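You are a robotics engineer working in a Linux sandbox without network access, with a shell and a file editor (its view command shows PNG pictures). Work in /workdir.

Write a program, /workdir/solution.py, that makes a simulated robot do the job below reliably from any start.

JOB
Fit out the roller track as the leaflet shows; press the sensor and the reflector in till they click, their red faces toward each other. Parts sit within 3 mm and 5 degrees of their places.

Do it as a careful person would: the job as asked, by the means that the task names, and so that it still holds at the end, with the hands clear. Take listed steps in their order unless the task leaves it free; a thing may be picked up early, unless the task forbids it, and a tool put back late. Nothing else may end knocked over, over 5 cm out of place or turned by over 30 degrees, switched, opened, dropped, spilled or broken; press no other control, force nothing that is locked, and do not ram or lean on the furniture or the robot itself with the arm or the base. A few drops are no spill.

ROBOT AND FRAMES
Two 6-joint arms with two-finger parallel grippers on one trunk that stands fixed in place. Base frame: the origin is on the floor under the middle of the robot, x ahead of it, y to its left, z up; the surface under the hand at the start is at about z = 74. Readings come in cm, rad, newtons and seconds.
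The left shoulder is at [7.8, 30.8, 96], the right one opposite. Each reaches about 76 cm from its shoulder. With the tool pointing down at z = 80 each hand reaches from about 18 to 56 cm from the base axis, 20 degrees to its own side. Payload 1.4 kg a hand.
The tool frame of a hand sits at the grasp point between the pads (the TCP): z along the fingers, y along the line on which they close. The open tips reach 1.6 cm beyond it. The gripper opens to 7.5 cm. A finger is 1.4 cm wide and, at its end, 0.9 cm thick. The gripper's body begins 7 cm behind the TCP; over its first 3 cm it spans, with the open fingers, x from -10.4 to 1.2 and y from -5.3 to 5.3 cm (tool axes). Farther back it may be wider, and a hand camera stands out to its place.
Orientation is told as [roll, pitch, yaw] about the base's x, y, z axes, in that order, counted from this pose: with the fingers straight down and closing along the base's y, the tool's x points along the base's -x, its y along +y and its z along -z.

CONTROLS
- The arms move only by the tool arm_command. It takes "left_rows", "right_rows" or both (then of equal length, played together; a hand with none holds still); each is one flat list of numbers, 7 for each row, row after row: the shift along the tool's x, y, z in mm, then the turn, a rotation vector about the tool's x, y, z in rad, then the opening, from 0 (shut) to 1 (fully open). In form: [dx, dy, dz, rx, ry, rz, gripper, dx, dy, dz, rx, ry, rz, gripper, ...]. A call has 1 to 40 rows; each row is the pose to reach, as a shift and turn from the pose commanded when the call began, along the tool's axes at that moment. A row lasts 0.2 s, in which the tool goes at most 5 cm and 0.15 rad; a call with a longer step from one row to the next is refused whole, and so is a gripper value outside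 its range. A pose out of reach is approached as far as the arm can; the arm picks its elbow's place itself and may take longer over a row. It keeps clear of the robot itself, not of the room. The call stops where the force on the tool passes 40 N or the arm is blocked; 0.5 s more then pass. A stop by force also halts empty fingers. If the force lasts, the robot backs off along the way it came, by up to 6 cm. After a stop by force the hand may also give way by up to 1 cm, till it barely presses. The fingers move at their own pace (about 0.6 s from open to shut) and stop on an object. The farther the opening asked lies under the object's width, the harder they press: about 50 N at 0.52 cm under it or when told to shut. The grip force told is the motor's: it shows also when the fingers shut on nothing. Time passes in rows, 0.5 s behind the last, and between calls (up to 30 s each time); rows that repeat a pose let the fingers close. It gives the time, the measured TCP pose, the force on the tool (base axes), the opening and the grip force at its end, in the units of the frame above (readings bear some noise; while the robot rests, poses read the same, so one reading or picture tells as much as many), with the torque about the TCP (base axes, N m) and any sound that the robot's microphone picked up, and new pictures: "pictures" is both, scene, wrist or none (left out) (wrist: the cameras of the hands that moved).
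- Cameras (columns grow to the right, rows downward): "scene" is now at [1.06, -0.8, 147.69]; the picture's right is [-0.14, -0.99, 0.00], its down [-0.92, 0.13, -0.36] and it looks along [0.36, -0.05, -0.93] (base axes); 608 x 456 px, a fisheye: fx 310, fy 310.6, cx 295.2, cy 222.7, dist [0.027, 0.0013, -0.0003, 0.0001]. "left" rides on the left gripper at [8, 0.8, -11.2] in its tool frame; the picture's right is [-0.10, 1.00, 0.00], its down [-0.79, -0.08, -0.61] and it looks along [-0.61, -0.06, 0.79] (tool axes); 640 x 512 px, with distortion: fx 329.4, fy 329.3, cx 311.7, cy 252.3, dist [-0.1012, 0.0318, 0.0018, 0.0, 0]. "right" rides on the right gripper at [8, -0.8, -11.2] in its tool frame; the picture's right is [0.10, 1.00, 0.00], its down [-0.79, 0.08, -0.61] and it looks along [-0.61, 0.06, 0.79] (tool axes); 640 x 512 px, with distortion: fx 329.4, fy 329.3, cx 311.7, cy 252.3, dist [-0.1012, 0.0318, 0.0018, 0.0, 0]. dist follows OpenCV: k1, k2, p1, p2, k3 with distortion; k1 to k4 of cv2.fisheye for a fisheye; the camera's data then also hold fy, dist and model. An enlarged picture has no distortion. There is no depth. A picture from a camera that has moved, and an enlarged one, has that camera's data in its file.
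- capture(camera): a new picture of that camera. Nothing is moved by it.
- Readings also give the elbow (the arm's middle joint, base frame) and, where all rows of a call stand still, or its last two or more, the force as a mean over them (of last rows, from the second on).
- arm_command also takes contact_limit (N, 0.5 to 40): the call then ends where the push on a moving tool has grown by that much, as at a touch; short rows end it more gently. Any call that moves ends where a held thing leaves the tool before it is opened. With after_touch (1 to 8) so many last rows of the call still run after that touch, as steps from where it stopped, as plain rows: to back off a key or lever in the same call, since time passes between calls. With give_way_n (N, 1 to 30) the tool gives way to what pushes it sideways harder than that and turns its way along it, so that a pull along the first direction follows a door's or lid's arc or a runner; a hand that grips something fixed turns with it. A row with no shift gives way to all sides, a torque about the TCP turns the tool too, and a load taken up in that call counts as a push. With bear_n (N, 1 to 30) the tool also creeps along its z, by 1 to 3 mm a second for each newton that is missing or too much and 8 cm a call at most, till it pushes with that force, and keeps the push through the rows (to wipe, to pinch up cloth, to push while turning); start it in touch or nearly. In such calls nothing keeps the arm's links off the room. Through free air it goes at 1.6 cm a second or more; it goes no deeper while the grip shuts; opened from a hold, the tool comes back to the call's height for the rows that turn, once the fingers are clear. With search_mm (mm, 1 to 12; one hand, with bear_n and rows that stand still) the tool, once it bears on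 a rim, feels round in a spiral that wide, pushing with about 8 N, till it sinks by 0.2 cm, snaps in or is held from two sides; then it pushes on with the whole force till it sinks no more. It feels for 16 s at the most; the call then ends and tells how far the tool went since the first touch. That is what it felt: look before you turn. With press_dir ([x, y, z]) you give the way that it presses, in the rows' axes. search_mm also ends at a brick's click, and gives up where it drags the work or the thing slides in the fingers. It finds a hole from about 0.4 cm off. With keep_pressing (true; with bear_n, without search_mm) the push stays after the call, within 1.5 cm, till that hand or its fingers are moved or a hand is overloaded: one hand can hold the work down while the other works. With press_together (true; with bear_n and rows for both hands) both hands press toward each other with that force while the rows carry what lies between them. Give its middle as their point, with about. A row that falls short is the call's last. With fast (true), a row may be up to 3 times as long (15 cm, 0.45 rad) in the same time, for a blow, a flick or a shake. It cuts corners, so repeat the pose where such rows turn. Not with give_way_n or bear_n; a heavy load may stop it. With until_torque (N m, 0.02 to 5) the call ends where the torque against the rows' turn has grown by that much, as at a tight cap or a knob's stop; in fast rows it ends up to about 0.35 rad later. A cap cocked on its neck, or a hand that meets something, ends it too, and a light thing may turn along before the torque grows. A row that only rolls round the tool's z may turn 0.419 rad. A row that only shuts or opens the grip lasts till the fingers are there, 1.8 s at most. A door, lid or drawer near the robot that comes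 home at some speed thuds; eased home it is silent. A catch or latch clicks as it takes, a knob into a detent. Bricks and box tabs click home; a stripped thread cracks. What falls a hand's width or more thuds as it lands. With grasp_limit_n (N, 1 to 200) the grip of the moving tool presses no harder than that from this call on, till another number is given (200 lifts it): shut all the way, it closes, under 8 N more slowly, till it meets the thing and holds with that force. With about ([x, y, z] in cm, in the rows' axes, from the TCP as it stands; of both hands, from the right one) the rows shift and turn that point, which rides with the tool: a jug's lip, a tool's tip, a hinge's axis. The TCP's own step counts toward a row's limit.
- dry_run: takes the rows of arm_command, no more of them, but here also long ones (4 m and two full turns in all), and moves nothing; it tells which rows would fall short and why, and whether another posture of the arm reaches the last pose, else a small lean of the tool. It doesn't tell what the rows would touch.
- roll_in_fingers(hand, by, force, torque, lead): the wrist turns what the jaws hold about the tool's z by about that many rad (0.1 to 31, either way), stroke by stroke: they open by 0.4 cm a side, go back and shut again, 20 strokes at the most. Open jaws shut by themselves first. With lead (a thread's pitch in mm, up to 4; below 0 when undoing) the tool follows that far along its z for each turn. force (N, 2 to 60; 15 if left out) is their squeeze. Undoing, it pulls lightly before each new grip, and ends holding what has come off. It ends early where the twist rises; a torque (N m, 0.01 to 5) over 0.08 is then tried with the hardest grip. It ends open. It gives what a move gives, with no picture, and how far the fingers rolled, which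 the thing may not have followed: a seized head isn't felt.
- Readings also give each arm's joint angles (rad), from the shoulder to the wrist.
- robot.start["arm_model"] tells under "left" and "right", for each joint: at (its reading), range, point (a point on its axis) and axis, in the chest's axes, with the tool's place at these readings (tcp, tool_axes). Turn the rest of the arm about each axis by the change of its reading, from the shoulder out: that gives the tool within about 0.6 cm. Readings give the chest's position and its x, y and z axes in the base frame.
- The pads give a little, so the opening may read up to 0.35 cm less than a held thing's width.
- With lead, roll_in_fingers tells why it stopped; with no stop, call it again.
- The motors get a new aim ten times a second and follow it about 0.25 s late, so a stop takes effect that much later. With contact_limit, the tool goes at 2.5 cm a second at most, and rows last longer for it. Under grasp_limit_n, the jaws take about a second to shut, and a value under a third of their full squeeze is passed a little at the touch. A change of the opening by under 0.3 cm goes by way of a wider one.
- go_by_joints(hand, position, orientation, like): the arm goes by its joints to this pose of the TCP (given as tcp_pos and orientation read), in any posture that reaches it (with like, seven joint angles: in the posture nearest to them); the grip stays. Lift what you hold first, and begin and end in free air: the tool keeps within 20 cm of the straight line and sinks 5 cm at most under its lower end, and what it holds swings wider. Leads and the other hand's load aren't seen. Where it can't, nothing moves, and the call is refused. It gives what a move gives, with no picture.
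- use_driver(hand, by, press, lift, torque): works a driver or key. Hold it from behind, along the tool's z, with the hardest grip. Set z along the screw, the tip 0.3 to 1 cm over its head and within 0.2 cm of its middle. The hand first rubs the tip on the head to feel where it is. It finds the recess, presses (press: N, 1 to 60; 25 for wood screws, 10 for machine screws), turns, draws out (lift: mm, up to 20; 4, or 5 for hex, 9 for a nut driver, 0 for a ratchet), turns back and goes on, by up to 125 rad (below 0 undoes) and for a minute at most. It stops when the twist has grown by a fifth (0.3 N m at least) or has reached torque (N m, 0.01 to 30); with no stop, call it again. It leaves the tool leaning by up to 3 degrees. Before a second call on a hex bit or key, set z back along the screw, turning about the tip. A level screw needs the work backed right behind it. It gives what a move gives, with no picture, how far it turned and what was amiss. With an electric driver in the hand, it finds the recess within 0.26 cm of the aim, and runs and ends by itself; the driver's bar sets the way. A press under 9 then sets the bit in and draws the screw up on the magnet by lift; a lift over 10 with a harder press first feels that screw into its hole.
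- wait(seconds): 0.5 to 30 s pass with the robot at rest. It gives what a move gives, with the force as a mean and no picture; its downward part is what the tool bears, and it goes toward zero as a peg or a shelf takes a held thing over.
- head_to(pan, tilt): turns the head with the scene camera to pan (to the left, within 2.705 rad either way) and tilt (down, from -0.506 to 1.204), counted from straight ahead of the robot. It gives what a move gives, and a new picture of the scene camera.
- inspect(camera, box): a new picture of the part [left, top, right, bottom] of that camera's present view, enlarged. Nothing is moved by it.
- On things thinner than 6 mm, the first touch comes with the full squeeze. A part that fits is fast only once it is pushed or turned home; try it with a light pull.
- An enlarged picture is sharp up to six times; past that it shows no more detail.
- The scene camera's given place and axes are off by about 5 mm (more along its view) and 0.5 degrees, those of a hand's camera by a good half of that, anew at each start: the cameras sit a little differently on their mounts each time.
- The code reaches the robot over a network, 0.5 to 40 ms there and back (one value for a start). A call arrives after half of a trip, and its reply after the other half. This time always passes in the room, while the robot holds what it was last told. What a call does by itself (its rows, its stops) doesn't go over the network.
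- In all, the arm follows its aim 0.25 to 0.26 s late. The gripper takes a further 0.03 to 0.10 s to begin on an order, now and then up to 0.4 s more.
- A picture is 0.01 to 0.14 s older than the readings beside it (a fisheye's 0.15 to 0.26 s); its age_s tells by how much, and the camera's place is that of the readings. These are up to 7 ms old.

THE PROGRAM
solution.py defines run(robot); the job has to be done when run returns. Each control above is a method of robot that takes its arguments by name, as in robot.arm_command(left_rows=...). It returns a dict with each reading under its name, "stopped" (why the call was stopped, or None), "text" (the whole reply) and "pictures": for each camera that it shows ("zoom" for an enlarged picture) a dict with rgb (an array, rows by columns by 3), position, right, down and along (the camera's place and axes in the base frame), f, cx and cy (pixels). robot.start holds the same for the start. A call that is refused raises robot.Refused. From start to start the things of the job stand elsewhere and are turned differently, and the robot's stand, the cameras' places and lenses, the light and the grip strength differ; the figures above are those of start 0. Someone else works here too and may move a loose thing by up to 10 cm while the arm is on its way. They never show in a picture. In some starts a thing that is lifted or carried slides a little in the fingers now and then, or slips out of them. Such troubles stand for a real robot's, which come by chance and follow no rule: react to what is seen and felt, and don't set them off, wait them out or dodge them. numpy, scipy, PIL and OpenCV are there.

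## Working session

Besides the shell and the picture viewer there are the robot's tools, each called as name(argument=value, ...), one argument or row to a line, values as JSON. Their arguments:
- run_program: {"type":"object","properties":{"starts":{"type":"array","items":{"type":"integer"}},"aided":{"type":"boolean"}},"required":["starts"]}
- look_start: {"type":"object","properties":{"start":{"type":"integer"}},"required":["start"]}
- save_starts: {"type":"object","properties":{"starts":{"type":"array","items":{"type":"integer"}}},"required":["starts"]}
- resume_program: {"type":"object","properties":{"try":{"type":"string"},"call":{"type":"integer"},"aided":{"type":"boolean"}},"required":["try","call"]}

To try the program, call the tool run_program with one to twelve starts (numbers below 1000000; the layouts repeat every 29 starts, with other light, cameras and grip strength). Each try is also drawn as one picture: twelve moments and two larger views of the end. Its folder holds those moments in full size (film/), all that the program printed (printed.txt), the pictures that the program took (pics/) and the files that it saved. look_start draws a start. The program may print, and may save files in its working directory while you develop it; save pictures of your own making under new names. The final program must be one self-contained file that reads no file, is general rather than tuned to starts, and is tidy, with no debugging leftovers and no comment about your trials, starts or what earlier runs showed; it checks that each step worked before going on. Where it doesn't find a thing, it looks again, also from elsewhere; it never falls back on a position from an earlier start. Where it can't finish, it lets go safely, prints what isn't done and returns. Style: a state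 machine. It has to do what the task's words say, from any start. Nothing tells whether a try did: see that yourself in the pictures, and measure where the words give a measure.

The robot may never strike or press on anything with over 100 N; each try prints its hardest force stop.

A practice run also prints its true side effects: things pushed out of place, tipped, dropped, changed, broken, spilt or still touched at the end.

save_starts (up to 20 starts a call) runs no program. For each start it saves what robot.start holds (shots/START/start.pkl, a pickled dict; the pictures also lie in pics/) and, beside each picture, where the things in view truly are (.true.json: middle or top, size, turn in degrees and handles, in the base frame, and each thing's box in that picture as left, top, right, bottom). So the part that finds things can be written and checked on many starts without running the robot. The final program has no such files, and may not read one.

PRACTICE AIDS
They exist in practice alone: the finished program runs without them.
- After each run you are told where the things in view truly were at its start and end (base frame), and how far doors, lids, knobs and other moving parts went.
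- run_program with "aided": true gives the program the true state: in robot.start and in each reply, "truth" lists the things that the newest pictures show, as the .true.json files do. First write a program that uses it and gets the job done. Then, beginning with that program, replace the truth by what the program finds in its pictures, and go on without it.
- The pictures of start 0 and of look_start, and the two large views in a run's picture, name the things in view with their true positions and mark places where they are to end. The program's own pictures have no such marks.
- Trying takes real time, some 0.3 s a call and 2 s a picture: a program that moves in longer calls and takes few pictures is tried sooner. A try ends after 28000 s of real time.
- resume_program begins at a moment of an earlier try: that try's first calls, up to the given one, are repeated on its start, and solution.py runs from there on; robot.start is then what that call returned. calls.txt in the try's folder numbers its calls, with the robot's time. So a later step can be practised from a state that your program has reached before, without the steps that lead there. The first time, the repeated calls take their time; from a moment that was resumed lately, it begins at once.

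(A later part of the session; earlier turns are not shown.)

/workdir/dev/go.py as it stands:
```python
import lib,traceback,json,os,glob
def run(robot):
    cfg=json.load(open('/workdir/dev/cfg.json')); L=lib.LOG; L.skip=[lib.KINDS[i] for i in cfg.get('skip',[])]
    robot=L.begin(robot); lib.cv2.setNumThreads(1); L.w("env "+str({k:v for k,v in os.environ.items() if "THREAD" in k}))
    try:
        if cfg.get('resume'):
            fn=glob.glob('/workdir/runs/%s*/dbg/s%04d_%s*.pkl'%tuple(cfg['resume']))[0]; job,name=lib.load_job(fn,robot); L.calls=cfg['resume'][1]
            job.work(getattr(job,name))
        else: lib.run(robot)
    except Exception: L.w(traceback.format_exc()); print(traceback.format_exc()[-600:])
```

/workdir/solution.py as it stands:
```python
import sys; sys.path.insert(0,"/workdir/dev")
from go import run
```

```bash
cd /workdir && ls runs | tail -15; sed -n 735,885p runs/033_start70/log.txt | cut -c1-220
```

```text
031_start41
032_start41
032_start42
033_start58
033_start59
033_start61
033_start62
033_start63
033_start64
033_start67
033_start68
033_start69
033_start70
033_start71
033_start72
  c474 r n7  at[20.67 -38.48 4.89] lag[0.37 0.15 0.63] w1.89 F[-2 -0 -0] 
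  c475 r n3  at[20.81 -38.62 6.53] lag[0.34 0.13 0.72] w1.89 F[-0 1 -0] 
  c476 r n15  at[-4.29 -38.58 8.93] lag[0.07 0.03 -0.01] w1.87 F[4 -2 -1] 
  c477 r n3  at[-4.26 -38.67 7.76] lag[0.04 0.12 -0.34] w1.87 F[0 0 2] 
== align call 477 t 845 real 896
  f170 locate e0.57 p1.00 s0.18 at[-0.05 -0.05 -0.07][-0.1 -0.0 0.2] sd[0.031 0.009 0.052]
  f171 held sensor e0.59 p0.66 s0.81 at[-4.11 -38.61 5.08][-0.5 0.2 179.7] sd[0.067 0.016 0.035]
  # align [0.15 0.06 -1.34][0.1 0.3 0.3]
  c479 r n6  at[-4.40 -38.44 7.16] lag[0.18 -0.03 -0.21] w1.87 F[-5 3 -1] 
  c480 r n6  at[-4.14 -38.69 6.88] lag[0.04 0.15 -0.38] w1.87 F[-3 2 1] 
  c481 r n6  at[-4.21 -38.66 6.40] lag[0.08 0.19 -0.35] w1.87 F[-0 -0 2] 
  f172 locate e0.60 p1.00 s0.19 at[0.06 0.02 -0.12][-0.2 -0.2 -0.1] sd[0.028 0.009 0.042]
  f173 held sensor e0.59 p0.65 s0.82 at[-4.00 -38.70 3.77][0.6 0.5 -179.9] sd[0.069 0.016 0.042]
  # align [0.04 0.16 -0.83][-0.3 0.4 -0.1]
  c483 r n6  at[-4.13 -38.62 6.21] lag[0.05 0.20 -0.36] w1.87 F[-4 2 2] 
  c484 r n6  at[-4.12 -38.62 5.98] lag[0.03 0.24 -0.33] w1.87 F[-0 -0 1] 
  c485 r n6  at[-4.16 -38.56 5.77] lag[0.06 0.22 -0.32] w1.87 F[-3 1 1] 
  c486 r n6  at[-4.15 -38.50 5.58] lag[0.06 0.16 -0.33] w1.87 F[1 -0 1] 
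  # at entry [0.01 -0.05 -0.00][0.2 -0.1 0.2]
== insert call 486 t 858 real 909
  c487 r n6  at[-4.13 -38.52 5.36] lag[0.05 0.15 -0.41] w1.87 F[-1 0 1] 
  c488 r n6  at[-4.17 -38.60 5.02] lag[0.08 0.21 -0.37] w1.87 F[1 0 4] 
  c489 r n6  at[-4.15 -38.48 4.66] lag[0.08 0.12 -0.31] w1.87 F[0 1 1] 
  c490 r n5  at[-4.15 -38.50 4.60] lag[0.09 0.09 -0.49] w1.87 F[-1 1 3] 
  c491 r n4  at[-4.15 -38.52 4.59] lag[0.09 0.07 -0.66] w1.87 F[-2 2 4] 
  c492 r n3  at[-4.02 -38.57 4.56] lag[-0.04 0.10 -0.79] w1.87 F[-2 2 8] 
  # inserted [-0.13 0.01 -0.13][-0.1 0.4 -0.1]
  # inserted [-0.13 0.01 -0.13][-0.1 0.4 -0.1]
  # inserted [-0.13 0.01 -0.13][-0.1 0.4 -0.1]
  f174 locate e0.64 p1.00 s0.22 at[-0.05 -0.00 -0.10][-0.1 0.0 0.1] sd[0.025 0.009 0.035]
  f175 held sensor e0.49 p0.81 s0.79 at[-4.54 -38.58 2.26][-21.4 0.3 -178.7] sd[0.089 0.033 0.037]
  # seen [0.56 0.03 -0.47][-0.2 -13.7 -0.0]
== back_out call 493 t 867 real 917
  c494 r n8  at[-4.22 -38.43 6.85] lag[0.20 -0.11 0.14] w1.87 F[0 0 -2] 
  # SETBACK the sensor did not go in
== align call 494 t 870 real 919
  f176 locate e0.60 p1.00 s0.18 at[0.02 -0.02 0.14][0.1 -0.1 0.0] sd[0.028 0.009 0.041]
  f177 held sensor e0.55 p0.78 s0.83 at[-4.98 -38.40 4.50][-23.0 1.0 -178.1] sd[0.072 0.019 0.033]
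  # align [0.39 -0.12 -0.65][-0.6 -14.7 -0.4]
  c496 r n11  at[-3.81 -38.65 7.30] lag[0.15 0.03 0.10] w1.87 F[2 -2 -1] 
  c497 r n6  at[-3.72 -38.72 7.33] lag[0.03 0.18 -0.39] w1.87 F[0 0 1] 
  c498 r n6  at[-3.85 -38.60 6.80] lag[0.08 0.18 -0.30] w1.87 F[-1 0 1] 
  c499 r n6  at[-3.84 -38.59 6.36] lag[0.06 0.22 -0.32] w1.87 F[2 -1 0] 
  c500 r n3  at[-3.88 -38.52 6.15] lag[0.09 0.19 -0.34] w1.87 F[0 0 2] 
  f178 locate e0.67 p1.00 s0.23 at[0.02 0.00 0.01][-0.0 0.1 -0.0] sd[0.027 0.007 0.048]
  f179 held sensor e0.52 p0.79 s0.81 at[-3.86 -38.55 3.71][-0.6 0.0 179.8] sd[0.083 0.016 0.016]
  # align [-0.10 0.00 -0.77][0.0 0.4 0.2]
  c502 r n6  at[-4.00 -38.44 5.81] lag[0.15 0.10 -0.22] w1.87 F[0 2 0] 
  c503 r n6  at[-4.01 -38.44 5.54] lag[0.17 0.05 -0.15] w1.87 F[-0 2 0] 
  c504 r n5  at[-3.89 -38.46 5.47] lag[0.07 0.01 -0.28] w1.87 F[-1 -0 -0] 
  c505 r n4  at[-3.92 -38.56 5.42] lag[0.04 0.07 -0.36] w1.87 F[1 1 1] 
  # at entry [-0.06 0.03 -0.08][0.1 0.3 -0.1]
== insert call 505 t 887 real 934
  c506 r n6  at[-3.87 -38.48 5.36] lag[-0.05 0.01 -0.60] w1.87 F[-4 5 5] 
  c507 r n6  at[-3.85 -38.57 5.35] lag[-0.13 0.08 -0.89] w1.87 F[-4 2 6] 
  # inserted [-0.13 0.05 -1.16][-0.2 0.6 -0.1]
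  c508 r n2  at[-3.84 -38.59 5.39] lag[-0.14 0.10 -0.34] w1.87 F[-1 1 0] 
  c509 r n39  at[-4.01 -38.64 5.37] lag[0.02 0.14 -0.31] w1.87 F[-0 0 2] 
  c510 r n6  at[-4.00 -38.64 5.36] lag[0.03 0.20 -0.60] w1.87 F[-1 1 4] 
  c511 r n6  at[-3.94 -38.59 5.33] lag[-0.02 0.23 -0.88] w1.87 F[-3 -0 8] 
  # inserted [-0.04 0.07 -1.14][0.0 0.3 0.2]
  c512 r n2  at[-3.92 -38.58 5.38] lag[-0.04 0.22 -0.35] w1.87 F[-1 1 2] 
  c513 r n39  at[-4.20 -38.50 5.34] lag[0.24 0.13 -0.31] w1.87 F[-2 0 3] 
  c514 r n6  at[-4.16 -38.51 5.31] lag[0.33 0.13 -0.58] w1.87 F[-5 3 7] 
  c515 r n6  at[-4.10 -38.55 5.27] lag[0.37 0.16 -0.84] w1.87 F[-6 3 10] 
  # inserted [0.12 0.02 -1.08][-0.2 0.3 0.2]
  f180 locate e0.63 p1.00 s0.18 at[-0.09 0.13 -0.13][-0.1 0.2 0.2] sd[0.031 0.008 0.050]
  f181 held sensor e0.54 p0.79 s0.83 at[-4.27 -38.69 2.95][-0.4 -0.5 179.7] sd[0.070 0.020 0.015]
  # seen [0.29 0.14 -1.16][-0.3 0.3 0.3]
== back_out call 516 t 916 real 957
  c517 r n7  at[-4.39 -38.61 6.82] lag[0.34 -0.01 0.22] w1.87 F[1 -0 -2] 
  # SETBACK the sensor did not go in
== align call 517 t 918 real 959
  f182 locate e0.66 p1.00 s0.24 at[0.10 -0.16 0.03][-0.1 -0.3 -0.2] sd[0.027 0.008 0.041]
  f183 held sensor e0.46 p0.78 s0.82 at[-4.43 -38.49 4.34][-0.6 0.9 -179.8] sd[0.088 0.020 0.017]
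  # align [0.28 -0.04 -0.60][-0.6 -0.4 -0.2]
  c519 r n2  at[-3.96 -38.71 7.42] lag[0.26 0.18 0.06] w1.87 F[-3 4 -0] 
  c520 r n6  at[-3.85 -38.64 7.38] lag[0.10 0.23 -0.35] w1.87 F[1 -2 2] 
  c521 r n6  at[-3.91 -38.49 6.89] lag[0.05 0.16 -0.31] w1.87 F[-0 -3 3] 
  c522 r n6  at[-3.96 -38.48 6.56] lag[0.02 0.12 -0.43] w1.87 F[-2 1 2] 
  c523 r n5  at[-4.06 -38.47 5.97] lag[0.07 0.09 -0.27] w1.87 F[0 0 2] 
  f184 locate e0.66 p1.00 s0.22 at[-0.04 0.08 0.01][0.1 0.0 0.1] sd[0.027 0.007 0.049]
  f185 held sensor e0.50 p0.78 s0.76 at[-3.93 -38.55 3.58][-0.1 0.2 179.8] sd[0.076 0.016 0.017]
  # align [-0.20 0.00 -0.64][0.1 0.1 0.2]
  c525 r n6  at[-4.14 -38.60 5.90] lag[-0.00 0.15 -0.37] w1.87 F[1 0 2] 
  c526 r n6  at[-4.29 -38.48 5.58] lag[0.07 0.07 -0.24] w1.87 F[-0 0 1] 
  c527 r n6  at[-4.20 -38.56 5.49] lag[-0.02 0.11 -0.36] w1.87 F[1 1 2] 
  c528 r n4  at[-4.24 -38.57 5.37] lag[-0.04 0.14 -0.38] w1.87 F[0 0 1] 
  # at entry [-0.05 0.04 -0.02][0.1 0.3 -0.1]
== insert call 528 t 934 real 972
  c529 r n6  at[-4.23 -38.57 5.34] lag[-0.07 0.16 -0.65] w1.87 F[-4 3 4] 
  c530 r n6  at[-4.14 -38.53 5.35] lag[-0.20 0.14 -0.95] w1.87 F[-3 2 7] 
  # inserted [-0.15 -0.01 -1.14][-0.1 0.6 -0.2]
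  c531 r n3  at[-4.12 -38.52 5.38] lag[-0.22 0.14 -0.34] w1.87 F[0 0 -0] 
  c532 r n39  at[-4.36 -38.54 5.35] lag[0.03 0.15 -0.30] w1.87 F[-0 0 0] 
  c533 r n6  at[-4.33 -38.54 5.32] lag[0.05 0.15 -0.57] w1.87 F[-3 3 5] 
  c534 r n6  at[-4.30 -38.54 5.29] lag[0.04 0.15 -0.85] w1.87 F[-5 3 8] 
  # inserted [0.01 0.00 -1.09][-0.1 0.3 0.1]
  c535 r n2  at[-4.28 -38.53 5.36] lag[0.02 0.14 -0.37] w1.87 F[0 -1 2] 
  c536 r n39  at[-4.42 -38.56 5.32] lag[0.16 0.17 -0.33] w1.87 F[-1 2 2] 
  c537 r n6  at[-4.37 -38.55 5.30] lag[0.19 0.18 -0.61] w1.87 F[-3 1 5] 
  c538 r n6  at[-4.34 -38.56 5.29] lag[0.21 0.19 -0.90] w1.87 F[-4 0 9] 
  # inserted [0.05 0.02 -1.09][-0.1 0.3 0.2]
  f186 locate e0.63 p1.00 s0.19 at[-0.05 0.08 0.17][0.3 0.0 0.1] sd[0.030 0.008 0.056]
  f187 held sensor e0.62 p0.81 s0.83 at[-3.89 -38.62 2.80][16.1 -0.1 -179.0] sd[0.070 0.018 0.019]
  # seen [-0.09 0.07 -1.01][0.1 10.3 -0.3]
== back_out call 539 t 963 real 994
  c540 r n7  at[-4.60 -38.46 6.96] lag[0.30 -0.10 0.20] w1.87 F[0 0 -2] 
  # SETBACK the sensor did not go in
== align call 540 t 965 real 996
  f188 locate e0.67 p1.00 s0.25 at[0.04 -0.09 -0.15][-0.3 -0.1 -0.1] sd[0.027 0.007 0.040]
  f189 held sensor e0.53 p0.82 s0.81 at[-4.03 -38.40 4.37][15.4 0.3 -178.5] sd[0.076 0.015 0.020]
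  # align [0.64 -0.14 -0.58][-0.2 9.8 -0.8]
  c542 r n7  at[-3.83 -38.75 7.85] lag[0.19 0.10 -0.20] w1.87 F[-5 4 0] 
  c543 r n6  at[-3.78 -38.72 7.51] lag[0.07 0.18 -0.31] w1.87 F[0 0 0] 
  c544 r n6  at[-3.84 -38.62 7.10] lag[0.03 0.19 -0.35] w1.87 F[-1 -0 1] 
  c545 r n6  at[-3.90 -38.54 6.69] lag[0.03 0.15 -0.40] w1.87 F[-0 -1 2] 
  c546 r n5  at[-3.95 -38.57 6.26] lag[0.06 0.17 -0.34] w1.87 F[-0 -0 1] 
  f190 locate e0.63 p1.00 s0.20 at[-0.01 -0.02 -0.07][0.0 0.0 -0.1] sd[0.029 0.008 0.049]
  f191 held sensor e0.58 p0.80 s0.84 at[-3.83 -38.56 3.79][0.0 -0.1 -179.9] sd[0.067 0.015 0.030]
  # align [0.00 0.01 -0.85][0.0 0.0 -0.1]
  c548 r n6  at[-3.90 -38.59 6.18] lag[0.06 0.21 -0.37] w1.87 F[-0 -0 1] 
  c549 r n6  at[-3.94 -38.49 6.05] lag[0.10 0.13 -0.44] w1.87 F[0 -0 1] 
  c550 r n6  at[-3.91 -38.54 5.82] lag[0.10 0.15 -0.41] w1.87 F[-0 0 1] 
  c551 r n6  at[-3.90 -38.54 5.56] lag[0.09 0.15 -0.34] w1.87 F[0 0 0] 
  # at entry [0.00 -0.00 -0.05][-0.1 0.0 -0.1]
== insert call 551 t 983 real 1012
  c552 r n6  at[-3.79 -38.56 5.46] lag[-0.01 0.16 -0.54] w1.87 F[-1 -0 2] 
  c553 r n6  at[-3.74 -38.65 5.44] lag[-0.12 0.26 -0.83] w1.87 F[-1 1 4] 
  # inserted [-0.15 0.10 -1.09][0.2 0.4 0.3]
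  c554 r n2  at[-3.73 -38.66 5.46] lag[-0.13 0.27 -0.32] w1.87 F[-3 3 0] 
  c555 r n39  at[-3.70 -38.76 5.47] lag[-0.16 0.37 -0.33] w1.87 F[-1 1 1] 
  c556 r n6  at[-3.70 -38.76 5.46] lag[-0.28 0.50 -0.62] w1.87 F[1 -0 3] 
  c557 r n6  at[-3.68 -38.73 5.45] lag[-0.41 0.59 -0.91] w1.87 F[0 -0 3] 
  # inserted [-0.21 0.18 -1.10][0.6 0.6 0.0]
  c558 r n3  at[-3.76 -38.69 5.49] lag[-0.33 0.56 -0.34] w1.87 F[1 -2 -1] 
  c559 r n39  at[-4.31 -38.43 5.22] lag[0.21 0.29 -0.07] w1.87 F[1 -0 -0] 
  c560 r n7  at[-4.11 -38.39 5.08] lag[0.26 0.19 -0.22] w1.87 F[-4 3 2] 
  c561 r n6  at[-4.13 -38.40 4.74] lag[0.41 0.10 -0.19] w1.87 F[-2 0 1] 
  c562 r n6  at[-4.13 -38.43 4.58] lag[0.55 0.04 -0.33] w1.87 F[-1 0 4] 
  c563 r n5  at[-4.11 -38.41 4.56] lag[0.67 -0.04 -0.53] w1.87 F[-3 2 6] 
  c564 r n5  at[-4.09 -38.39 4.54] lag[0.78 -0.14 -0.72] w1.87 F[-6 3 8] 
  c565 r n4  at[-4.08 -38.42 4.53] lag[0.89 -0.21 -0.90] w1.87 F[-5 2 14] 
  # inserted [0.19 -0.12 -0.18][-0.5 -0.3 0.1]
  f192 locate e0.63 p1.00 s0.21 at[-0.03 0.04 -0.05][-0.0 0.1 0.2] sd[0.025 0.008 0.036]
  f193 held sensor e0.48 p0.83 s0.81 at[-3.99 -38.43 1.96][0.3 -0.6 179.7] sd[0.074 0.021 0.032]
  # seen [0.01 -0.12 -0.17][-0.4 -0.2 0.3]
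== release call 566 t 1018 real 1038
  c567 r n4  at[-4.24 -38.52 4.59] lag[0.27 0.03 -0.22] w1.87 F[-2 2 1] 
  c568 r n4  at[-4.24 -38.52 4.59] lag[0.26 0.03 -0.22] w4.59 F[0 1 1] 
  c569 r n13  at[-4.17 -38.55 9.70] lag[0.20 0.05 0.17] w4.59 F[-1 0 -2] 
```

```bash
cd /workdir && cat src/70_job.py
```

```text
# ----------------------------------------------------------------------------------- the job

HEAD_POSES = [(0.0, 1.0), (0.15, 0.9), (-0.15, 1.1)]
LOOKOUTS = [(8.5, 9), (8.5, -8), (10, -43), (-2.5, 8), (-2.5, -8), (-7, -28), (18, -28), (-7, 30), (18, 32), (5, 46), (-11, 0)]
PROBES = [0.0, 0.0, 0.15, -0.15, 0.0, 0.3, -0.3]
ALONG_PADS = np.array([1, 0, 1, 0, 1, 0])


class GiveUp(Exception):
    """The job cannot be finished."""


class Job:
    """The state machine. Every state is a method that returns the next state."""

    def __init__(self, robot):
        self.robot, self.head = robot, Head(robot)
        self.arms = [Arm(robot, side) for side in ("left", "right")]
        self.bench = self.planner = self.move = None
        self.hints, self.ghosts, self.fallen, self.verified = [], [], set(), set()
        self.setbacks, self.attempts = collections.Counter(), collections.Counter()

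    def setback(self, what, most):
        """Count a thing that went wrong, and give up if it keeps happening."""
        self.setbacks[what] += 1
        if self.setbacks[what] > most:
            raise GiveUp(what)
        print(f"Setback: {what}.")
        LOG.text("SETBACK", what)  # DEV

    def allow(self, what, most):
        """Tells whether a precaution may be taken once more."""
        self.setbacks[what] += 1
        LOG.text("PRECAUTION", what)  # DEV
        return self.setbacks[what] <= most

    # ---- moving

    def carried(self, arm):
        return [] if arm.held is None else [self.move.part]

    def route(self, arm, joints):
        """Move an arm through free air to a posture. Tells whether it got there."""
        carried = self.carried(arm)
        load = place(arm.held, carried[0].kind.cloud[::3]) if carried else np.zeros((0, 3))
        legs = plan_route(arm, joints, self.bench.relief(*carried), load)
        return legs is not None and all(arm.play(arm.path(leg, 0.7 if carried else 1.0)) for leg in legs)

    def park(self, arm):
        """Fold an arm away. Tells whether it is out of the way."""
        return np.abs(arm.joints - arm.PARKED).max() < 0.2 or self.route(arm, arm.PARKED) or self.route(arm, arm.PARKED)

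    def travel(self, arm, tool):
        """Bring a hand to a pose, with the other arm out of the way. Tells whether it got there."""
        if not all(self.park(other) for other in self.arms if other is not arm):
            raise GiveUp("an arm cannot get out of the other's way")
        arm.trim = np.eye(4)
        joints, room = arm.solve(tool)
        return room > 0 and self.route(arm, joints)

    def tool_at_target(self):
        """The tool's pose that brings the held part to its target. A roller need not be spun for it.

        Later attempts probe what the camera judges worst: a guide's heading, and how other parts sit along the pads.
        """
        move, arm, frame = self.move, self.move.arm, self.move.target
        probe = PROBES[self.attempts[move.part] % len(PROBES)]
        if move.part.kind is GUIDE:
            return frame @ pose(GUIDE_HOLES[0], turn(Z * probe / 12)) @ pose(-GUIDE_HOLES[0]) @ inverse(arm.held)
        if move.part.kind.rolls:
            here = arm.tool @ arm.held
            frame = pose(frame[:3, 3], Rotation.align_vectors([frame[:3, 0]], [here[:3, 0]])[0].as_matrix() @ here[:3, :3])
        return pose(probe * np.cross(Z, arm.tool[:3, 1])) @ frame @ inverse(arm.held)

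    # ---- seeing

    def look(self, arm, touching=False):
        """A view from the hand. The arm finds its own place from the fixtures in it, or else from the seated parts."""
        carried, doubt = self.carried(arm), levered(1.5 * arm.doubt(), -arm.tool[:3, 3])
        for landmarks in (FIXTURES, self.bench.landmarks()):
            view = arm.look()
            if not arm.sightings:
                arm.find_mount(view)
            load = [(arm.tool @ arm.held, part.kind.shape.solids) for part in carried]
            view.block([arm.hand(), self.bench.shoulders] + load + self.bench.things(*carried))
            found = fit_widely(view, landmarks, np.eye(4), doubt, *((4000, 5) if len(arm.sightings) < 4 else (600, 2)))
            LOG.fit("locate", view, landmarks, found)  # DEV
            view.anchored = found.edges > 0.42 and found.share > 0.04
            if view.anchored or found.share < 0.01:
                break
        if view.anchored:
            tool = inverse(found.pose) @ arm.tool
            if not touching:
                arm.learn(tool, levered(found.covariance, tool[:3, 3]))
            arm.anchor(tool)
            view.camera = arm.tool @ arm.mount
        return view

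    def look_at(self, point, *details):
        """The arm that has gone to look at a point and its view, or twice None."""
        arm, tool = self.planner.viewpoint(point, *details)
        if arm:
            arm.opening = FULL_OPENING
        return (arm, self.look(arm)) if arm and self.travel(arm, tool) else (None, None)

    def measure(self, arm, view, part, seat=None, tries=2400):
        """Fit a part where it is believed to lie, or in a seat."""
        view.block([arm.hand()] + self.bench.blockers(part))
        beliefs = [(seat, spread(0.08, 0.5))] if seat is not None else []
        beliefs += self.bench.beliefs(part, view.eye)
        extra = 0 if view.anchored else levered(arm.doubt(), part.pose[:3, 3] - arm.tool[:3, 3])
        found = fit_part(view, part.kind, [(frame, doubt + extra) for frame, doubt in beliefs], tries)
        LOG.fit("part " + part.kind.name, view, part.kind.shape, found)  # DEV
        return found

    def second_look(self, part, seat=None):
        """A view of a part from another side and its fit in it, if an arm gets there. Seen edge-on, the stop tells little."""
        arm, view = self.look_at(part.middle, part, part.pose[:3, 1] * (part.kind is STOP))
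        return arm and (view, self.measure(arm, view, part, seat))

    def measure_held(self, touching=False):
        """See how the part sits in the hand, and the hand over the track. Tells whether both showed."""
        move, arm, kind = self.move, self.move.arm, self.move.part.kind
        view = self.look(arm, touching).block([arm.hand()] + self.bench.blockers(move.part))
        firm, slid = spread([0.25, 0.06, 0.2], [0.8, 1.5, 0.8], arm.tool[:3, :3]), spread([0.7, 0.1, 0.5], [2, 11, 2], arm.tool[:3, :3])
        beliefs = [(arm.tool @ held, levered(doubt, arm.tool[:3, :3] @ held[:3, 3])) for held, doubt in ((move.gripped, firm), (arm.held, slid))]
        found = fit_part(view, kind, beliefs, 3600)
        LOG.fit("held " + kind.name, view, kind.shape, found)  # DEV
        if found.merit > SURE:
            arm.held = inverse(arm.tool) @ found.pose
            if kind.offset(found.pose, kind.settled(beliefs[0][0])) > 0.5:
                move.gripped = arm.held
        return found.merit > SURE and (view.anchored or move.seat is None)

    def take_in(self, view):
        """Add the missing parts that a view shows. What only may be one is noted for a closer look."""
        for thorough in (False, True):
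            self.bench.explain(view)
            kinds = [kind for kind in KINDS if self.bench.missing(kind) and not (thorough and kind in self.fallen)]
            found = [part for kind in kinds for part in self.bench.find(view, kind, thorough or kind in self.fallen)]
            for part in found:
                part.merit *= 0.7 ** sum(ghost.kind is part.kind and part.kind.offset(part.pose, ghost.pose) < 0.8 for ghost in self.ghosts)
            for part in distinct(found, 0.16):
                if self.bench.missing(part.kind) and not any(part.overlaps(other) for other in self.bench.parts):
                    if part.merit > SURE * (1.25 if thorough or part.kind in self.fallen else 1):
                        self.bench.parts.append(part)
                    else:
                        self.hints.append(part.middle)
        LOG.parts("survey", view, self.bench.parts)  # DEV

    def lose(self, part, what, most):
        """Forget a part that is not where it should be, and go to find it."""
        self.bench.parts.remove(part)
        self.hints = [part.middle]
        self.fallen.add(part.kind)
        self.setback(f"the {part.kind.name} {what}", most)
        return self.survey

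    # ---- states: getting to know the bench

    def find_track(self):
        for arm in self.arms:
            arm.play(arm.path([arm.aim, arm.PARKED]))
        for pan, tilt in HEAD_POSES:
            self.head.base = np.eye(4)
            track = self.head.find_track(self.head.point(pan, tilt))
            leaflet = None if track is None else self.head.find_leaflet()
            if leaflet is not None:
                self.bench = Bench(leaflet, inverse(track))
                self.planner = Planner(self.bench, self.arms)
                for arm in self.arms:
                    arm.base = inverse(track)
                return self.survey
        raise GiveUp("the track and its leaflet were not found")

    def survey(self):
        """Find the loose parts with the head's camera."""
        for arm in self.arms:
            self.park(arm)
        self.hints += [part.middle for part in self.bench.loose()]
        self.bench.parts[:] = [part for part in self.bench.parts if part.seat is not None]
        self.head.point(*HEAD_POSES[0])
        self.take_in(self.head.overview(self.bench.things()).block(self.bench.blockers()))
        return self.calibrate

    def calibrate(self):
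        for arm in self.arms:
            toward = np.clip(arm.shoulder[1], -20, 20) / 20
            for x, y, z, yaw, pitch in ((-2, 12, 18, 0, 8), (-1, -6, 15, 45, 20), (0, 22, 15, -50, 0), (-3, 4, 14, -70, 12), (-4, 0, 20, 0, 15)):
                if len(arm.sightings) < 4:
                    at = np.array([x, y * toward, z])
                    heading = np.arctan2(*(at - arm.shoulder)[1::-1])
                    axes = turn(Z * heading) @ turn(-Y * pitch * DEG) @ turn(Z * yaw * toward * DEG) @ TOOL_DOWN
                    if self.travel(arm, pose(at, axes)):
                        view = self.look(arm)
                        arm.tint = view.measure_tint(arm.tint) if view.anchored and not yaw else arm.tint
            if len(arm.sightings) < 2:
                raise GiveUp(f"the {arm.side} hand's camera does not find the track")
        return self.look_around

    def look_around(self):
        """Look with the hands' cameras for the parts that the head did not see."""
        lookouts, seen = [np.array([x, y, 1.5]) for x, y in LOOKOUTS], []
        while any(map(self.bench.missing, KINDS)) and lookouts and len(seen) < 18:
            point = self.hints.pop(0) if self.hints else lookouts.pop(0)
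            if not any(np.linalg.norm(point - other) < 2.5 for other in seen + [part.middle for part in self.bench.loose()]):
                seen.append(point)
                arm, view = self.look_at(point)
                if arm:
                    self.take_in(view.block([arm.hand()] + self.bench.blockers()))
        self.hints = []
        return self.choose

    def tell_face(self):
        """Find out which side of the reflector is the red one."""
        part = self.bench.loose(REFLECTOR)[0]
        if not self.allow("look at the reflector", 8):
            raise GiveUp("the reflector's red face does not show")
        if self.setbacks["look at the reflector"] == 4 and (move := self.planner.aside(part)):
            self.move = move
            return self.approach
        arm, view = self.look_at(part.middle + 0.4 * part.pose[:3, 2], part, part.pose[:3, 0])
        if arm:
            found = self.measure(arm, view, part)
            if found.merit < SURE / 2:
                return self.lose(part, "is not where it was seen", 4)
            part.pose = part.kind.settled(found.pose)
            part.tell_face(view)
        return self.choose

    # ---- states: moving one part

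    def choose(self):
        kind = next((kind for kind in KINDS if self.bench.open_places(kind)), None)
        kind = next((kind for kind in KINDS if self.bench.open_places(kind) and kind not in LOG.skip), None)  # DEV
        if kind in (GUIDE, STOP, None) and kind not in self.verified:
            self.verified.add(kind)
            return self.verify
        if kind is None:
            return self.finish
        if not self.bench.loose(kind):
            self.setback(f"a {kind.name} is missing", 1)
            return self.survey
        self.move = self.planner.next_move(kind)
        if self.move is None:
            self.setback(f"no {kind.name} can be gripped", 1)
            return self.survey
        if self.move.seat is not None and not self.move.part.face_known:
            return self.tell_face
        if not self.allow("moves", 45):
            raise GiveUp("too many moves were needed")
        LOG.move(self.move)  # DEV
        return self.approach

    def approach(self):
        """Hover over the part and see whether it and its neighbours lie as they did."""
        move, arm, part = self.move, self.move.arm, self.move.part
        arm.opening = move.width + 2 * move.gap
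        if not any(self.travel(arm, move.over_source(height)) for height in (7, 5, 3.5)):
            self.planner.failed.append(move.over_source(0))
            self.setback(f"the hand does not get to the {part.kind.name}", 5)
            return self.choose
        view = self.look(arm)
        if not self.aim_at_part(view):
            return self.seek
        for other in self.bench.loose():
            if other is not part and np.linalg.norm(other.middle - part.middle) < 12 + other.kind.radius:
                found = self.measure(arm, view, other, tries=600)
                if found.merit > 1.3 * SURE and found.share > 0.7 and view.anchored:
                    other.pose = other.kind.settled(found.pose)
                elif found.merit < 0.1 and found.share > 0.8 and self.allow("survey for a neighbour", 3):
                    return self.survey
        tools = (part.pose @ move.turn @ move.grip)[None]
        cost, room = grip_costs(arm, tools, np.array([move.width]), self.bench.relief(part))
        if (np.isinf(cost[0]) or room[0] < min(move.gap, 0.5)) and self.allow(("new grip", part), 1):
            return self.choose
        if move.target is not None:
            move.gap = room[0] or move.gap
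        return self.grasp

    def aim_at_part(self, view):
        """Set the move's source by a view from close by. Tells whether the part is there."""
        move, part = self.move, self.move.part
        found = self.measure(move.arm, view, part)
        if found.merit < SURE * 0.7 ** self.setbacks["seek", part]:
            return False
        move.source = part.kind.settled(found.pose) @ move.turn
        if view.anchored or part.kind.offset(found.pose, part.pose) > 1:
            part.pose = part.kind.settled(found.pose)
            self.bench.rest(part, view.eye)
        return True

    def seek(self):
        """The part does not show from over it. See from another side whether it is there."""
        part = self.move.part
        _, found = self.allow(("seek", part), 2) and self.second_look(part) or (None, None)
        if found and found.merit > SURE:
            part.pose = part.kind.settled(found.pose)
            self.planner.failed.append(self.move.over_source(0))
            return self.choose
        self.ghosts.append(part)
        return self.lose(part, "is not where it was seen", 6)

    def grasp(self):
        move, arm, part = self.move, self.move.arm, self.move.part
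        arm.opening = move.width + 2 * move.gap
        arm.glide(move.over_source(3.0), 0.8)
        before = move.source
        if not self.aim_at_part(self.look(arm)):
            return self.seek
        if part.kind.offset(move.source, part.kind.settled(before)) > 0.8 and self.allow("look again", 6):
            return self.choose
        tool = move.over_source(0)
        arm.lower(move.over_source(1.2), 0.6, move.way)
        arm.lower(tool, 0.3, move.way)
        LOG.note("at grip", gap(tool, arm.tool))  # DEV
        if gap(tool, arm.tool)[2] > -0.3:
            arm.set_opening(0)
            if move.target is not None and abs(arm.reading("width") + 0.12 - move.width) < 0.35:
                planned = inverse(move.grip)
                arm.held = move.gripped = nudged(planned, gap(inverse(arm.tool) @ move.source, planned) * ALONG_PADS)
                part.seat = None
                return self.carry
            arm.set_opening(move.width + 2 * move.gap)
        arm.shift(np.r_[4.5 * move.way, 0, 0, 0])
        if move.target is None:
            return self.survey
        self.planner.failed.append(tool)
        self.setback(f"the grip on the {part.kind.name} missed", 6)
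        return self.choose

    def carry(self):
        move, arm = self.move, self.move.arm
        arm.glide(raised(arm.tool, 2.5), 0.4)
        while not any(self.travel(arm, raised(move.target @ inverse(arm.held), max(move.entry, 0.5) + height)) for height in (2.0, 1.2, 0.5)):
            self.setback(f"there is no way to carry the {move.part.kind.name}", 3)
            self.planner.failed += [move.over_source(0)] * 3
            move.target, move.seat, move.entry, move.release_gap = move.source, None, 0.0, move.gap
        return self.align

    def align(self):
        """Bring the part to just above where it goes in."""
        move, arm = self.move, self.move.arm
        for height, stride in ((0.9, 0.45), (0.1, 0.2)):
            if not self.measure_held():
                self.setback(f"the {move.part.kind.name} is hard to see in the hand", 8)
            over = raised(self.tool_at_target(), move.entry + height)
            LOG.note("align", gap(over, arm.tool))  # DEV
            if gap(over, arm.tool)[2] > -2 * stride:
                arm.glide(raised(over, 2.5 * stride), 0.3)
            arm.lower(over, stride)
        LOG.note("at entry", gap(over, arm.tool))  # DEV
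        return self.insert if move.entry else self.set_down

    def set_down(self):
        self.move.arm.lower(raised(self.tool_at_target(), -0.25), 0.2)
        return self.release

    def insert(self):
        """Lower the part. If it lands on the rim, rub it round there lightly.

        A guide's far hole is out of sight, so the guide is swivelled about its near pin.
        """
        move, arm, kind = self.move, self.move.arm, self.move.part.kind
        tool, arm.heard = self.tool_at_target(), ""
        for radius in (None, 0.35, 0.55):
            if radius and gap(tool, arm.tool)[2] < -0.3 and "snap" not in arm.heard:
                arm.rise(-arm.lag()[2] - 0.3, 0.3)
                arm.wiggle(radius)
            arm.lower(tool, 0.3)
            LOG.note("inserted", gap(tool, arm.tool))  # DEV
        if "snap" in arm.heard:
            return self.release
        arm.lower(raised(tool, -0.25), 0.3)
        if kind is GUIDE:
            arm.swivel(place(move.target, GUIDE_HOLES)[0], 4 * DEG)
        seen = self.measure_held(touching=True)
        LOG.note("seen", gap(move.target, arm.tool @ arm.held))  # DEV
        if kind.offset(arm.tool @ arm.held, move.target) < 0.6 * move.entry or (not seen and gap(tool, arm.tool)[2] > -0.3):
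            return self.press if kind.clicks and move.seat is not None else self.release
        return self.back_out

    def press(self):
        """Push harder step by step, till the part clicks."""
        arm = self.move.arm
        for stage in range(7):
            if "snap" in arm.heard:
                return self.release
            if stage == 4:
                arm.wiggle(0.15, turns=2)
            arm.rise(-0.6, 0.15)
        pressed = arm.tool
        arm.rise(-arm.lag()[2] + 1.4, 0.3)
        LOG.note("pulled", gap(arm.tool, pressed))  # DEV
        fast = "snap" in arm.heard or gap(arm.tool, pressed)[2] < 0.7
        return self.release if fast else self.back_out

    def back_out(self):
        move, arm = self.move, self.move.arm
        height = move.entry + 1.8 + gap(move.target, arm.tool @ arm.held)[2]
        arm.shift(np.r_[-arm.lag()[:2] * 0.7, height - arm.lag()[2], 0, 0, 0], 0.4)
        self.attempts[move.part] += 1
        self.setback(f"the {move.part.kind.name} did not go in", 16)
        return self.align

    def release(self):
        move, arm, part = self.move, self.move.arm, self.move.part
        arm.shift(-0.8 * arm.lag(), 0.3)
        part.pose, arm.held = part.kind.settled(move.target), None
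        arm.set_opening(move.width + 2 * move.release_gap)
        arm.glide(raised(arm.tool, 5.5), 0.45)
        return self.check

    def check(self):
        """See whether the part has stayed where it was put."""
        move, arm, part = self.move, self.move.arm, self.move.part
        view = self.look(arm)
        expected = part.pose if move.entry else None
        found = self.measure(arm, view, part, expected)
        fast = part.kind.clicks and move.seat is not None
        if found.merit < SURE or (part.kind is STOP and not STOP.sits(found, part.pose, view)):
            view, found = self.second_look(part, expected) or (view, found)
        if found.merit < SURE and not fast:
            return self.lose(part, "is not where it was put", 4)
        LOG.note("placed", gap(part.pose, part.kind.settled(found.pose)))  # DEV
        if move.seat is not None and (fast or part.kind.sits(found, move.seat, view)):
            part.pose, part.seat, self.attempts[part] = move.seat, move.seat, 0
            return self.choose
        if view.anchored:
            part.pose = part.kind.settled(found.pose)
        self.attempts[part] = 0 if move.seat is None else self.attempts[part] + 1
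        if move.seat is not None:
            self.setback(f"the {part.kind.name} does not sit right", 6)
        return self.choose

    def recover(self):
        self.move.part.pose = pose(np.r_[self.move.arm.tool[:2, 3], 3.0])
        return self.lose(self.move.part, "slipped out of the fingers", 8)

    # ---- states: ending

    def verify(self):
        """With the hands clear, see that what has been fitted still sits in its place."""
        for arm in self.arms:
            self.park(arm)
        self.head.point(*HEAD_POSES[0])
        overview = self.head.overview(self.bench.things())
        for part in [part for part in self.bench.parts if part.seat is not None and not part.kind.clicks]:
            found = fit(overview.block(self.bench.blockers(part)), part.kind.shape, part.pose, spread(0.15, 1.5), (4, 3, 2, 2))
            LOG.fit("verify " + part.kind.name, overview, part.kind.shape, found)  # DEV
            if found.merit < 1.3 * SURE or not part.kind.sits(found, part.seat, overview):
                view, found = self.second_look(part, part.seat) or (overview, found)
                if not part.kind.sits(found, part.seat, view):
                    self.verified.clear()
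                    if found.merit < SURE:
                        return self.lose(part, "has left its place", 3)
                    part.pose, part.seat = part.kind.settled(found.pose), None
                    self.setback(f"the {part.kind.name} has left its place", 3)
        return self.choose

    def give_up(self):
        """Put a held part back where it was taken from."""
        for arm in self.arms:
            if arm.held is not None:
                tool, arm.trim = self.move.source @ inverse(arm.held), np.eye(4)
                if not self.travel(arm, raised(tool, 2.0)):
                    tool = raised(arm.tool, -arm.tool[2, 3])
                arm.lower(tool, 0.6)
                arm.held = None
                arm.set_opening(self.move.width + 2 * self.move.gap)
                arm.rise(5.0)
        return self.finish

    def finish(self):
        if self.bench:
            for arm in self.arms:
                self.park(arm)
        counts = [(len(self.bench.open_places(kind) if self.bench else kind.places), kind.name) for kind in KINDS]
        undone = ", ".join(f"{count} x {name}" for count, name in counts if count)
        print(f"Not fitted: {undone}." if undone else "The roller track is fitted out.")

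    def work(self, state):
        while state:
            LOG.state(self, state)  # DEV
            try:
                state = state()
            except Dropped:
                state = self.finish if state == self.give_up else self.recover
            except (GiveUp, self.robot.Refused) as reason:
                print(f"Giving up: {reason}.")
                LOG.text("GIVE UP", reason)  # DEV
                state = None if state == self.finish else self.finish if state == self.give_up else self.give_up


def run(robot):
    job = Job(robot)
    job.work(job.find_track)
```

```bash
cd /workdir && cp -r src /tmp/src_ctx10 && cat build.py && python build.py final && wc solution.py && grep -n "LOG\|DEV\|open(\|import " solution.py; python -m pyflakes solution.py 2>&1 | head; sed -n 1,130p solution.py
```

```text
import glob,sys,re
final=len(sys.argv)>1 and sys.argv[1]=='final'
txt=''.join(open(f).read() for f in sorted(glob.glob('/workdir/src/[0-9]*.py')))
if final:
    txt=''.join(l for l in txt.splitlines(True) if not l.rstrip().endswith('# DEV')).rstrip()+'\n'
    open('/workdir/solution.py','w').write(txt)
else:
    open('/workdir/dev/lib.py','w').write(txt+'\n'+open('/workdir/src/devlog.py').read())
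    if len(sys.argv)>1: open('/workdir/solution.py','w').write('import sys; sys.path.insert(0,"/workdir/dev")\nfrom %s import run\n'%sys.argv[1])
  2094  13185 111872 solution.py
8:import collections
9:import functools
10:import itertools
11:import re
13:import cv2
14:import numpy as np
15:from scipy.spatial import ConvexHull
16:from scipy.spatial.transform import Rotation
python3.13: No module named pyflakes
"""Fits out the roller track: rollers, side guides, end stop, sensor and reflector.

The head camera finds the track and the loose parts. The track then serves as the world frame
(origin under its middle, on the bench; x across it, y along it, z up) and as the target on which
the arms are calibrated. Every part is measured again by the hand's camera before it is gripped,
while it is held over its place, and after it has been let go. Lengths are in cm, angles in rad.
"""
import collections
import functools
import itertools
import re

import cv2
import numpy as np
from scipy.spatial import ConvexHull
from scipy.spatial.transform import Rotation

# ---------------------------------------------------------------------------------- geometry

DEG = np.pi / 180
X, Y, Z = np.eye(3)
TOOL_DOWN = np.diag([-1.0, 1.0, -1.0])


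def turn(vector):
    """Rotation matrix (or matrices) of a rotation vector."""
    return Rotation.from_rotvec(vector).as_matrix()


def turn_vector(matrix):
    return Rotation.from_matrix(matrix).as_rotvec()


def pose(at=(0, 0, 0), axes=np.eye(3)):
    """4 x 4 pose (or poses) from a position and a rotation matrix."""
    at, axes = np.asarray(at, float), np.asarray(axes, float)
    out = np.zeros(np.broadcast_shapes(at.shape[:-1], axes.shape[:-2]) + (4, 4))
    out[..., :3, :3], out[..., :3, 3], out[..., 3, 3] = axes, at, 1
    return out


def inverse(frame):
    return np.linalg.inv(frame)


def place(frame, points):
    """Points given in a frame (or in each of several), in the parent's coordinates."""
    return np.asarray(points) @ np.swapaxes(frame[..., :3, :3], -1, -2) + frame[..., None, :3, 3]


def local(frame, point):
    return (point - frame[:3, 3]) @ frame[:3, :3]


def raised(frame, height):
    return pose(np.multiply.outer(height, Z)) @ frame


def nudged(frame, step):
    """The frame shifted by step[:3] and turned about its own origin by step[3:] (world axes)."""
    return pose(frame[..., :3, 3] + step[..., :3], turn(step[..., 3:]) @ frame[..., :3, :3])


def gap(goal, frame):
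    """The step that nudges the frame onto the goal."""
    spin = turn_vector(goal[..., :3, :3] @ np.swapaxes(frame[..., :3, :3], -1, -2))
    return np.concatenate([goal[..., :3, 3] - frame[..., :3, 3], spin], -1)


def spread(shift, degrees, axes=np.eye(3)):
    """Covariance of a pose, from standard deviations along and about the given axes."""
    root = np.kron(np.eye(2), axes) * np.r_[np.ones(3) * shift, np.ones(3) * degrees * DEG]
    return root @ root.T


def levered(covariance, arm):
    """The covariance of a rigid body's pose, told for a point that lies `arm` farther on."""
    lever = np.eye(6)
    lever[:3, 3:] = np.cross(np.eye(3), arm).T
    return lever @ covariance @ lever.T


def unit(vector):
    return vector / (np.linalg.norm(vector, axis=-1, keepdims=True) + 1e-12)


def angle_about(axis, start, end):
    """The turn about the axis that takes one direction to another."""
    return np.arctan2(np.cross(start, end) @ axis, end @ start - (start @ axis) * (end @ axis))


def span(low, high, step):
    """Evenly spaced values from low to high, both included, at most `step` apart."""
    return np.linspace(low, high, int(np.ceil(abs(high - low) / step - 1e-9)) + 1)


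def lattice(xs, ys, zs):
    return np.stack(np.meshgrid(xs, ys, zs, indexing="ij"), -1).reshape(-1, 3).astype(float)


# ------------------------------------------------------------------------------------ shapes


class Solid:
    """A convex body with a paint. Of a smooth one, only the outline shows."""

    def __init__(self, *corners, paint=None, smooth=False):
        self.corners, self.paint, self.smooth = np.vstack(corners).astype(float), paint, smooth
        self.hull, self.centre = ConvexHull(self.corners), self.corners.mean(0)
        self.radius = np.linalg.norm(self.corners - self.centre, axis=1).max()
        distinct = np.unique(np.round(self.hull.equations, 5), axis=0, return_index=True)[1]
        self.normals, self.offsets = self.hull.equations[distinct, :3], self.hull.equations[distinct, 3]

    def holds(self, points):
        return (points @ self.normals.T + self.offsets).max(-1) < 0

    def hides(self, eye, points):
        """Which of the points lie behind this body, seen from the eye."""
        start = self.normals @ eye + self.offsets + 0.03
        end = points @ self.normals.T + self.offsets + 0.03
        cross = start / np.where(np.abs(start - end) < 1e-9, 1e-9, start - end)
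        enters = np.where((start > 0) & (end <= 0), cross, 0).max(1)
        leaves = np.where((start <= 0) & (end > 0), cross, 1).min(1)
        return (enters < leaves) & ~((start > 0) & (end > 0)).any(1)

    def edge_samples(self, step):
        """Rows of point, direction, the two faces' normals, weight and sharpness, along all edges."""
        rows, planes = [], self.hull.equations[:, :3]
        for face, triangle in enumerate(self.hull.simplices):
            for corner, other in enumerate(self.hull.neighbors[face]):
```

```bash
cd /workdir && cat > dev/lint.py <<'E'
import ast,sys,collections,builtins
src=open('/workdir/solution.py').read(); t=ast.parse(src)
loads=collections.Counter(); 
for n in ast.walk(t):
    if isinstance(n,ast.Name) and isinstance(n.ctx,ast.Load): loads[n.id]+=1
    if isinstance(n,ast.Attribute) and isinstance(n.ctx,ast.Load): loads['.'+n.attr]+=1
    if isinstance(n,ast.AugAssign) and isinstance(n.target,ast.Attribute): loads['.'+n.target.attr]+=0
def targets(x):
    return [n for n in ast.walk(x) if isinstance(n,ast.Name) and isinstance(n.ctx,ast.Store)]
for n in t.body:
    if isinstance(n,(ast.FunctionDef,ast.ClassDef)) and not loads[n.name] and n.name!='run': print('unused top',n.name)
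    if isinstance(n,ast.Assign):
        for x in n.targets:
            for m in targets(x):
                if not loads[m.id]: print('unused const',m.id)
    if isinstance(n,(ast.Import,ast.ImportFrom)):
        for a in n.names:
            if not loads[a.asname or a.name]: print('unused import',a.name)
    if isinstance(n,ast.ClassDef):
        for m in n.body:
            if isinstance(m,ast.FunctionDef) and not m.name.startswith('__') and not loads['.'+m.name]: print('unused method',n.name,m.name)
            if isinstance(m,ast.Assign):
                for x in m.targets:
                    for k in targets(x):
                        if not loads['.'+k.id] and not loads[k.id]: print('unused class const',n.name,k.id)
for n in ast.walk(t):
    if isinstance(n,ast.Attribute) and isinstance(n.ctx,ast.Store) and not loads['.'+n.attr]: print('unused attr',n.attr,n.lineno)
    if isinstance(n,ast.FunctionDef):
        l={m.id for m in ast.walk(n) if isinstance(m,ast.Name) and isinstance(m.ctx,ast.Load)}
        for m in targets(n):
            if m.id not in l and m.id!='_': print('unused local',n.name,m.id,m.lineno)
        for a in n.args.args+n.args.kwonlyargs:
            if a.arg not in l and a.arg not in('self','_'): print('unused arg',n.name,a.arg)
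print('longest line',max(len(l) for l in src.splitlines()), 'lines>140:',sum(len(l)>140 for l in src.splitlines()))
E
python dev/lint.py; grep -n "#" solution.py | grep -v "# ---" | cut -c1-200; grep -n "print(" solution.py
```

```text
longest line 154 lines>140: 16
266:# The plate that carries the robot's shoulders, in the base frame.
310:# The gripper in its tool frame. A finger is given with its inner face at y = 0.
1017:        # A pick is a turn of the part's frame and a grip. A roller may be taken from any side.
1042:        # As a last resort the corners of the fingertips pinch a roller's axle.
1326:# How far each finger stands off a part, the margins asked beside and under it, and the cost.
1327:# The first is a last resort for picking up: a finger may graze what is next to the part.
1643:        print(f"Setback: {what}.")
2079:        print(f"Not fitted: {undone}." if undone else "The roller track is fitted out.")
2088:                print(f"Giving up: {reason}.")
```

run_program(
  starts=[88,95],
)

```text
start 88: the program ran to its end; ended at 1208 s after 670 calls; force stops 0; side effects: none; picture: runs/034_start88/film.png
truly, at the start (base frame, cm): steel roller middle [45.3, 7.3, 75.9], turned -160.0 degrees; steel roller middle [60.6, 34.5, 75.5], turned -110.0 degrees; brake roller middle [40.1, 55.9, 75.1], turned 97.0 degrees; steel roller middle [47.1, 34.2, 75.7], turned -28.0 degrees; steel roller middle [69.6, 45.1, 75.1], turned 122.0 degrees; brake roller middle [32.2, 12.3, 75.1], turned -7.0 degrees; steel roller middle [55.0, 42.1, 75.7], turned 89.0 degrees; side guide middle [45.8, -16.5, 74.9], turned 0.0 degrees; side guide middle [51.4, -21.6, 74.9], turned 0.0 degrees; end stop middle [54.7, -29.8, 77.6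], turned -90.0 degrees; light sensor middle [50.6, -12.1, 76.1], turned -94.0 degrees; reflector middle [43.7, -6.1, 77.2], turned 30.0 degrees; blanking block middle [28.5, -55.0, 75.7], turned -90.0 degrees; solenoid valve middle [18.5, -55.0, 76.3], turned -90.0 degrees; solenoid valve middle [38.5, -59.0, 76.3], turned -90.0 degrees; solenoid valve middle [28.5, -63.0, 76.3], turned -90.0 degrees
truly, at the end (base frame, cm): steel roller middle [44.7, 6.0, 78.5], turned 90.0 degrees; steel roller middle [44.8, 10.0, 78.5], turned -90.0 degrees; brake roller middle [44.8, 2.0, 78.5], turned 90.0 degrees; steel roller middle [44.7, 22.0, 78.5], turned -90.0 degrees; steel roller middle [44.8, 18.0, 78.5], turned -90.0 degrees; brake roller middle [44.7, 14.1, 78.5], turned 90.0 degrees; steel roller middle [44.7, -2.0, 78.5], turned 90.0 degrees; side guide middle [39.5, 10.0, 80.4], turned 90.0 degrees; side guide middle [49.9, 10.1, 80.4], turned 90.0 degrees; end stop middle [44.8, -5.6, 79.8], turned -90.0 degrees; light sensor middle [37.0, -2.0, 81.5], turned -91.0 degrees; reflector middle [52.0, -2.0, 81.8], turned -90.0 degrees; solenoid valve middle [18.5, -55.0, 76.3], turned -90.0 degrees; solenoid valve middle [18.5, -63.0, 76.3], turned -90.0 degrees; blanking block middle [28.5, -55.0, 75.7], turned -90.0 degrees; solenoid valve middle [28.5, -63.0, 76.3], turned -90.0 degrees
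Setback: the steel roller slipped out of the fingers.
The roller track is fitted out.

start 95: the program ran to its end; ended at 397 s after 176 calls; force stops 0; side effects: none; picture: runs/034_start95/film.png
truly, at the start (base frame, cm): steel roller middle [34.1, 11.3, 75.1], turned 2.0 degrees; steel roller middle [37.1, 41.4, 75.1], turned 88.0 degrees; brake roller middle [63.5, 22.1, 75.1], turned -134.0 degrees; steel roller middle [47.7, 37.8, 75.6], turned 9.0 degrees; steel roller middle [53.4, 25.5, 75.7], turned -17.0 degrees; brake roller middle [43.1, -6.9, 75.9], turned 171.0 degrees; steel roller middle [47.3, 14.2, 75.1], turned 107.0 degrees; side guide middle [47.0, -31.4, 74.9], turned 0.0 degrees; side guide middle [58.5, -38.8, 74.9], turned -8.0 degrees; end stop middle [54.7, -44.8, 77.6], turned -90.0 degrees; light sensor middle [38.5, -36.4, 76.1], turned -170.0 degrees; reflector middle [55.8, -16.1, 76.4], turned 101.0 degrees; blanking block middle [28.5, -70.0, 75.7], turned -90.0 degrees; solenoid valve middle [18.5, -70.0, 76.3], turned -90.0 degrees; solenoid valve middle [38.5, -74.0, 76.3], turned -90.0 degrees; solenoid valve middle [28.5, -78.0, 76.3], turned -90.0 degrees
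truly, at the end (base frame, cm): steel roller middle [34.1, 11.3, 75.1], turned 2.0 degrees; steel roller middle [37.1, 41.4, 75.1], turned 88.0 degrees; brake roller middle [63.5, 22.1, 75.1], turned -134.0 degrees; steel roller middle [47.7, 37.8, 75.6], turned 9.0 degrees; steel roller middle [53.4, 25.5, 75.7], turned -17.0 degrees; brake roller middle [43.1, -6.9, 75.9], turned 171.0 degrees; steel roller middle [47.3, 14.2, 75.1], turned 107.0 degrees; side guide middle [47.0, -31.4, 74.9], turned 0.0 degrees; side guide middle [58.5, -38.8, 74.9], turned -8.0 degrees; end stop middle [54.7, -44.8, 77.6], turned -90.0 degrees; light sensor middle [38.5, -36.4, 76.1], turned -170.0 degrees; reflector middle [55.8, -16.1, 76.4], turned 101.0 degrees; solenoid valve middle [18.5, -70.0, 76.3], turned -90.0 degrees; solenoid valve middle [18.5, -78.0, 76.3], turned -90.0 degrees; blanking block middle [28.5, -70.0, 75.7], turned -90.0 degrees; solenoid valve middle [28.5, -78.0, 76.3], turned -90.0 degrees
Setback: the grip on the reflector missed.
Setback: the grip on the reflector missed.
Setback: the grip on the reflector missed.
Setback: the grip on the reflector missed.
Setback: the grip on the reflector missed.
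Setback: the grip on the reflector missed.
Giving up: the grip on the reflector missed.
Not fitted: 2 x brake roller, 5 x steel roller, 2 x side guide, 1 x end stop, 1 x sensor, 1 x reflector.
```

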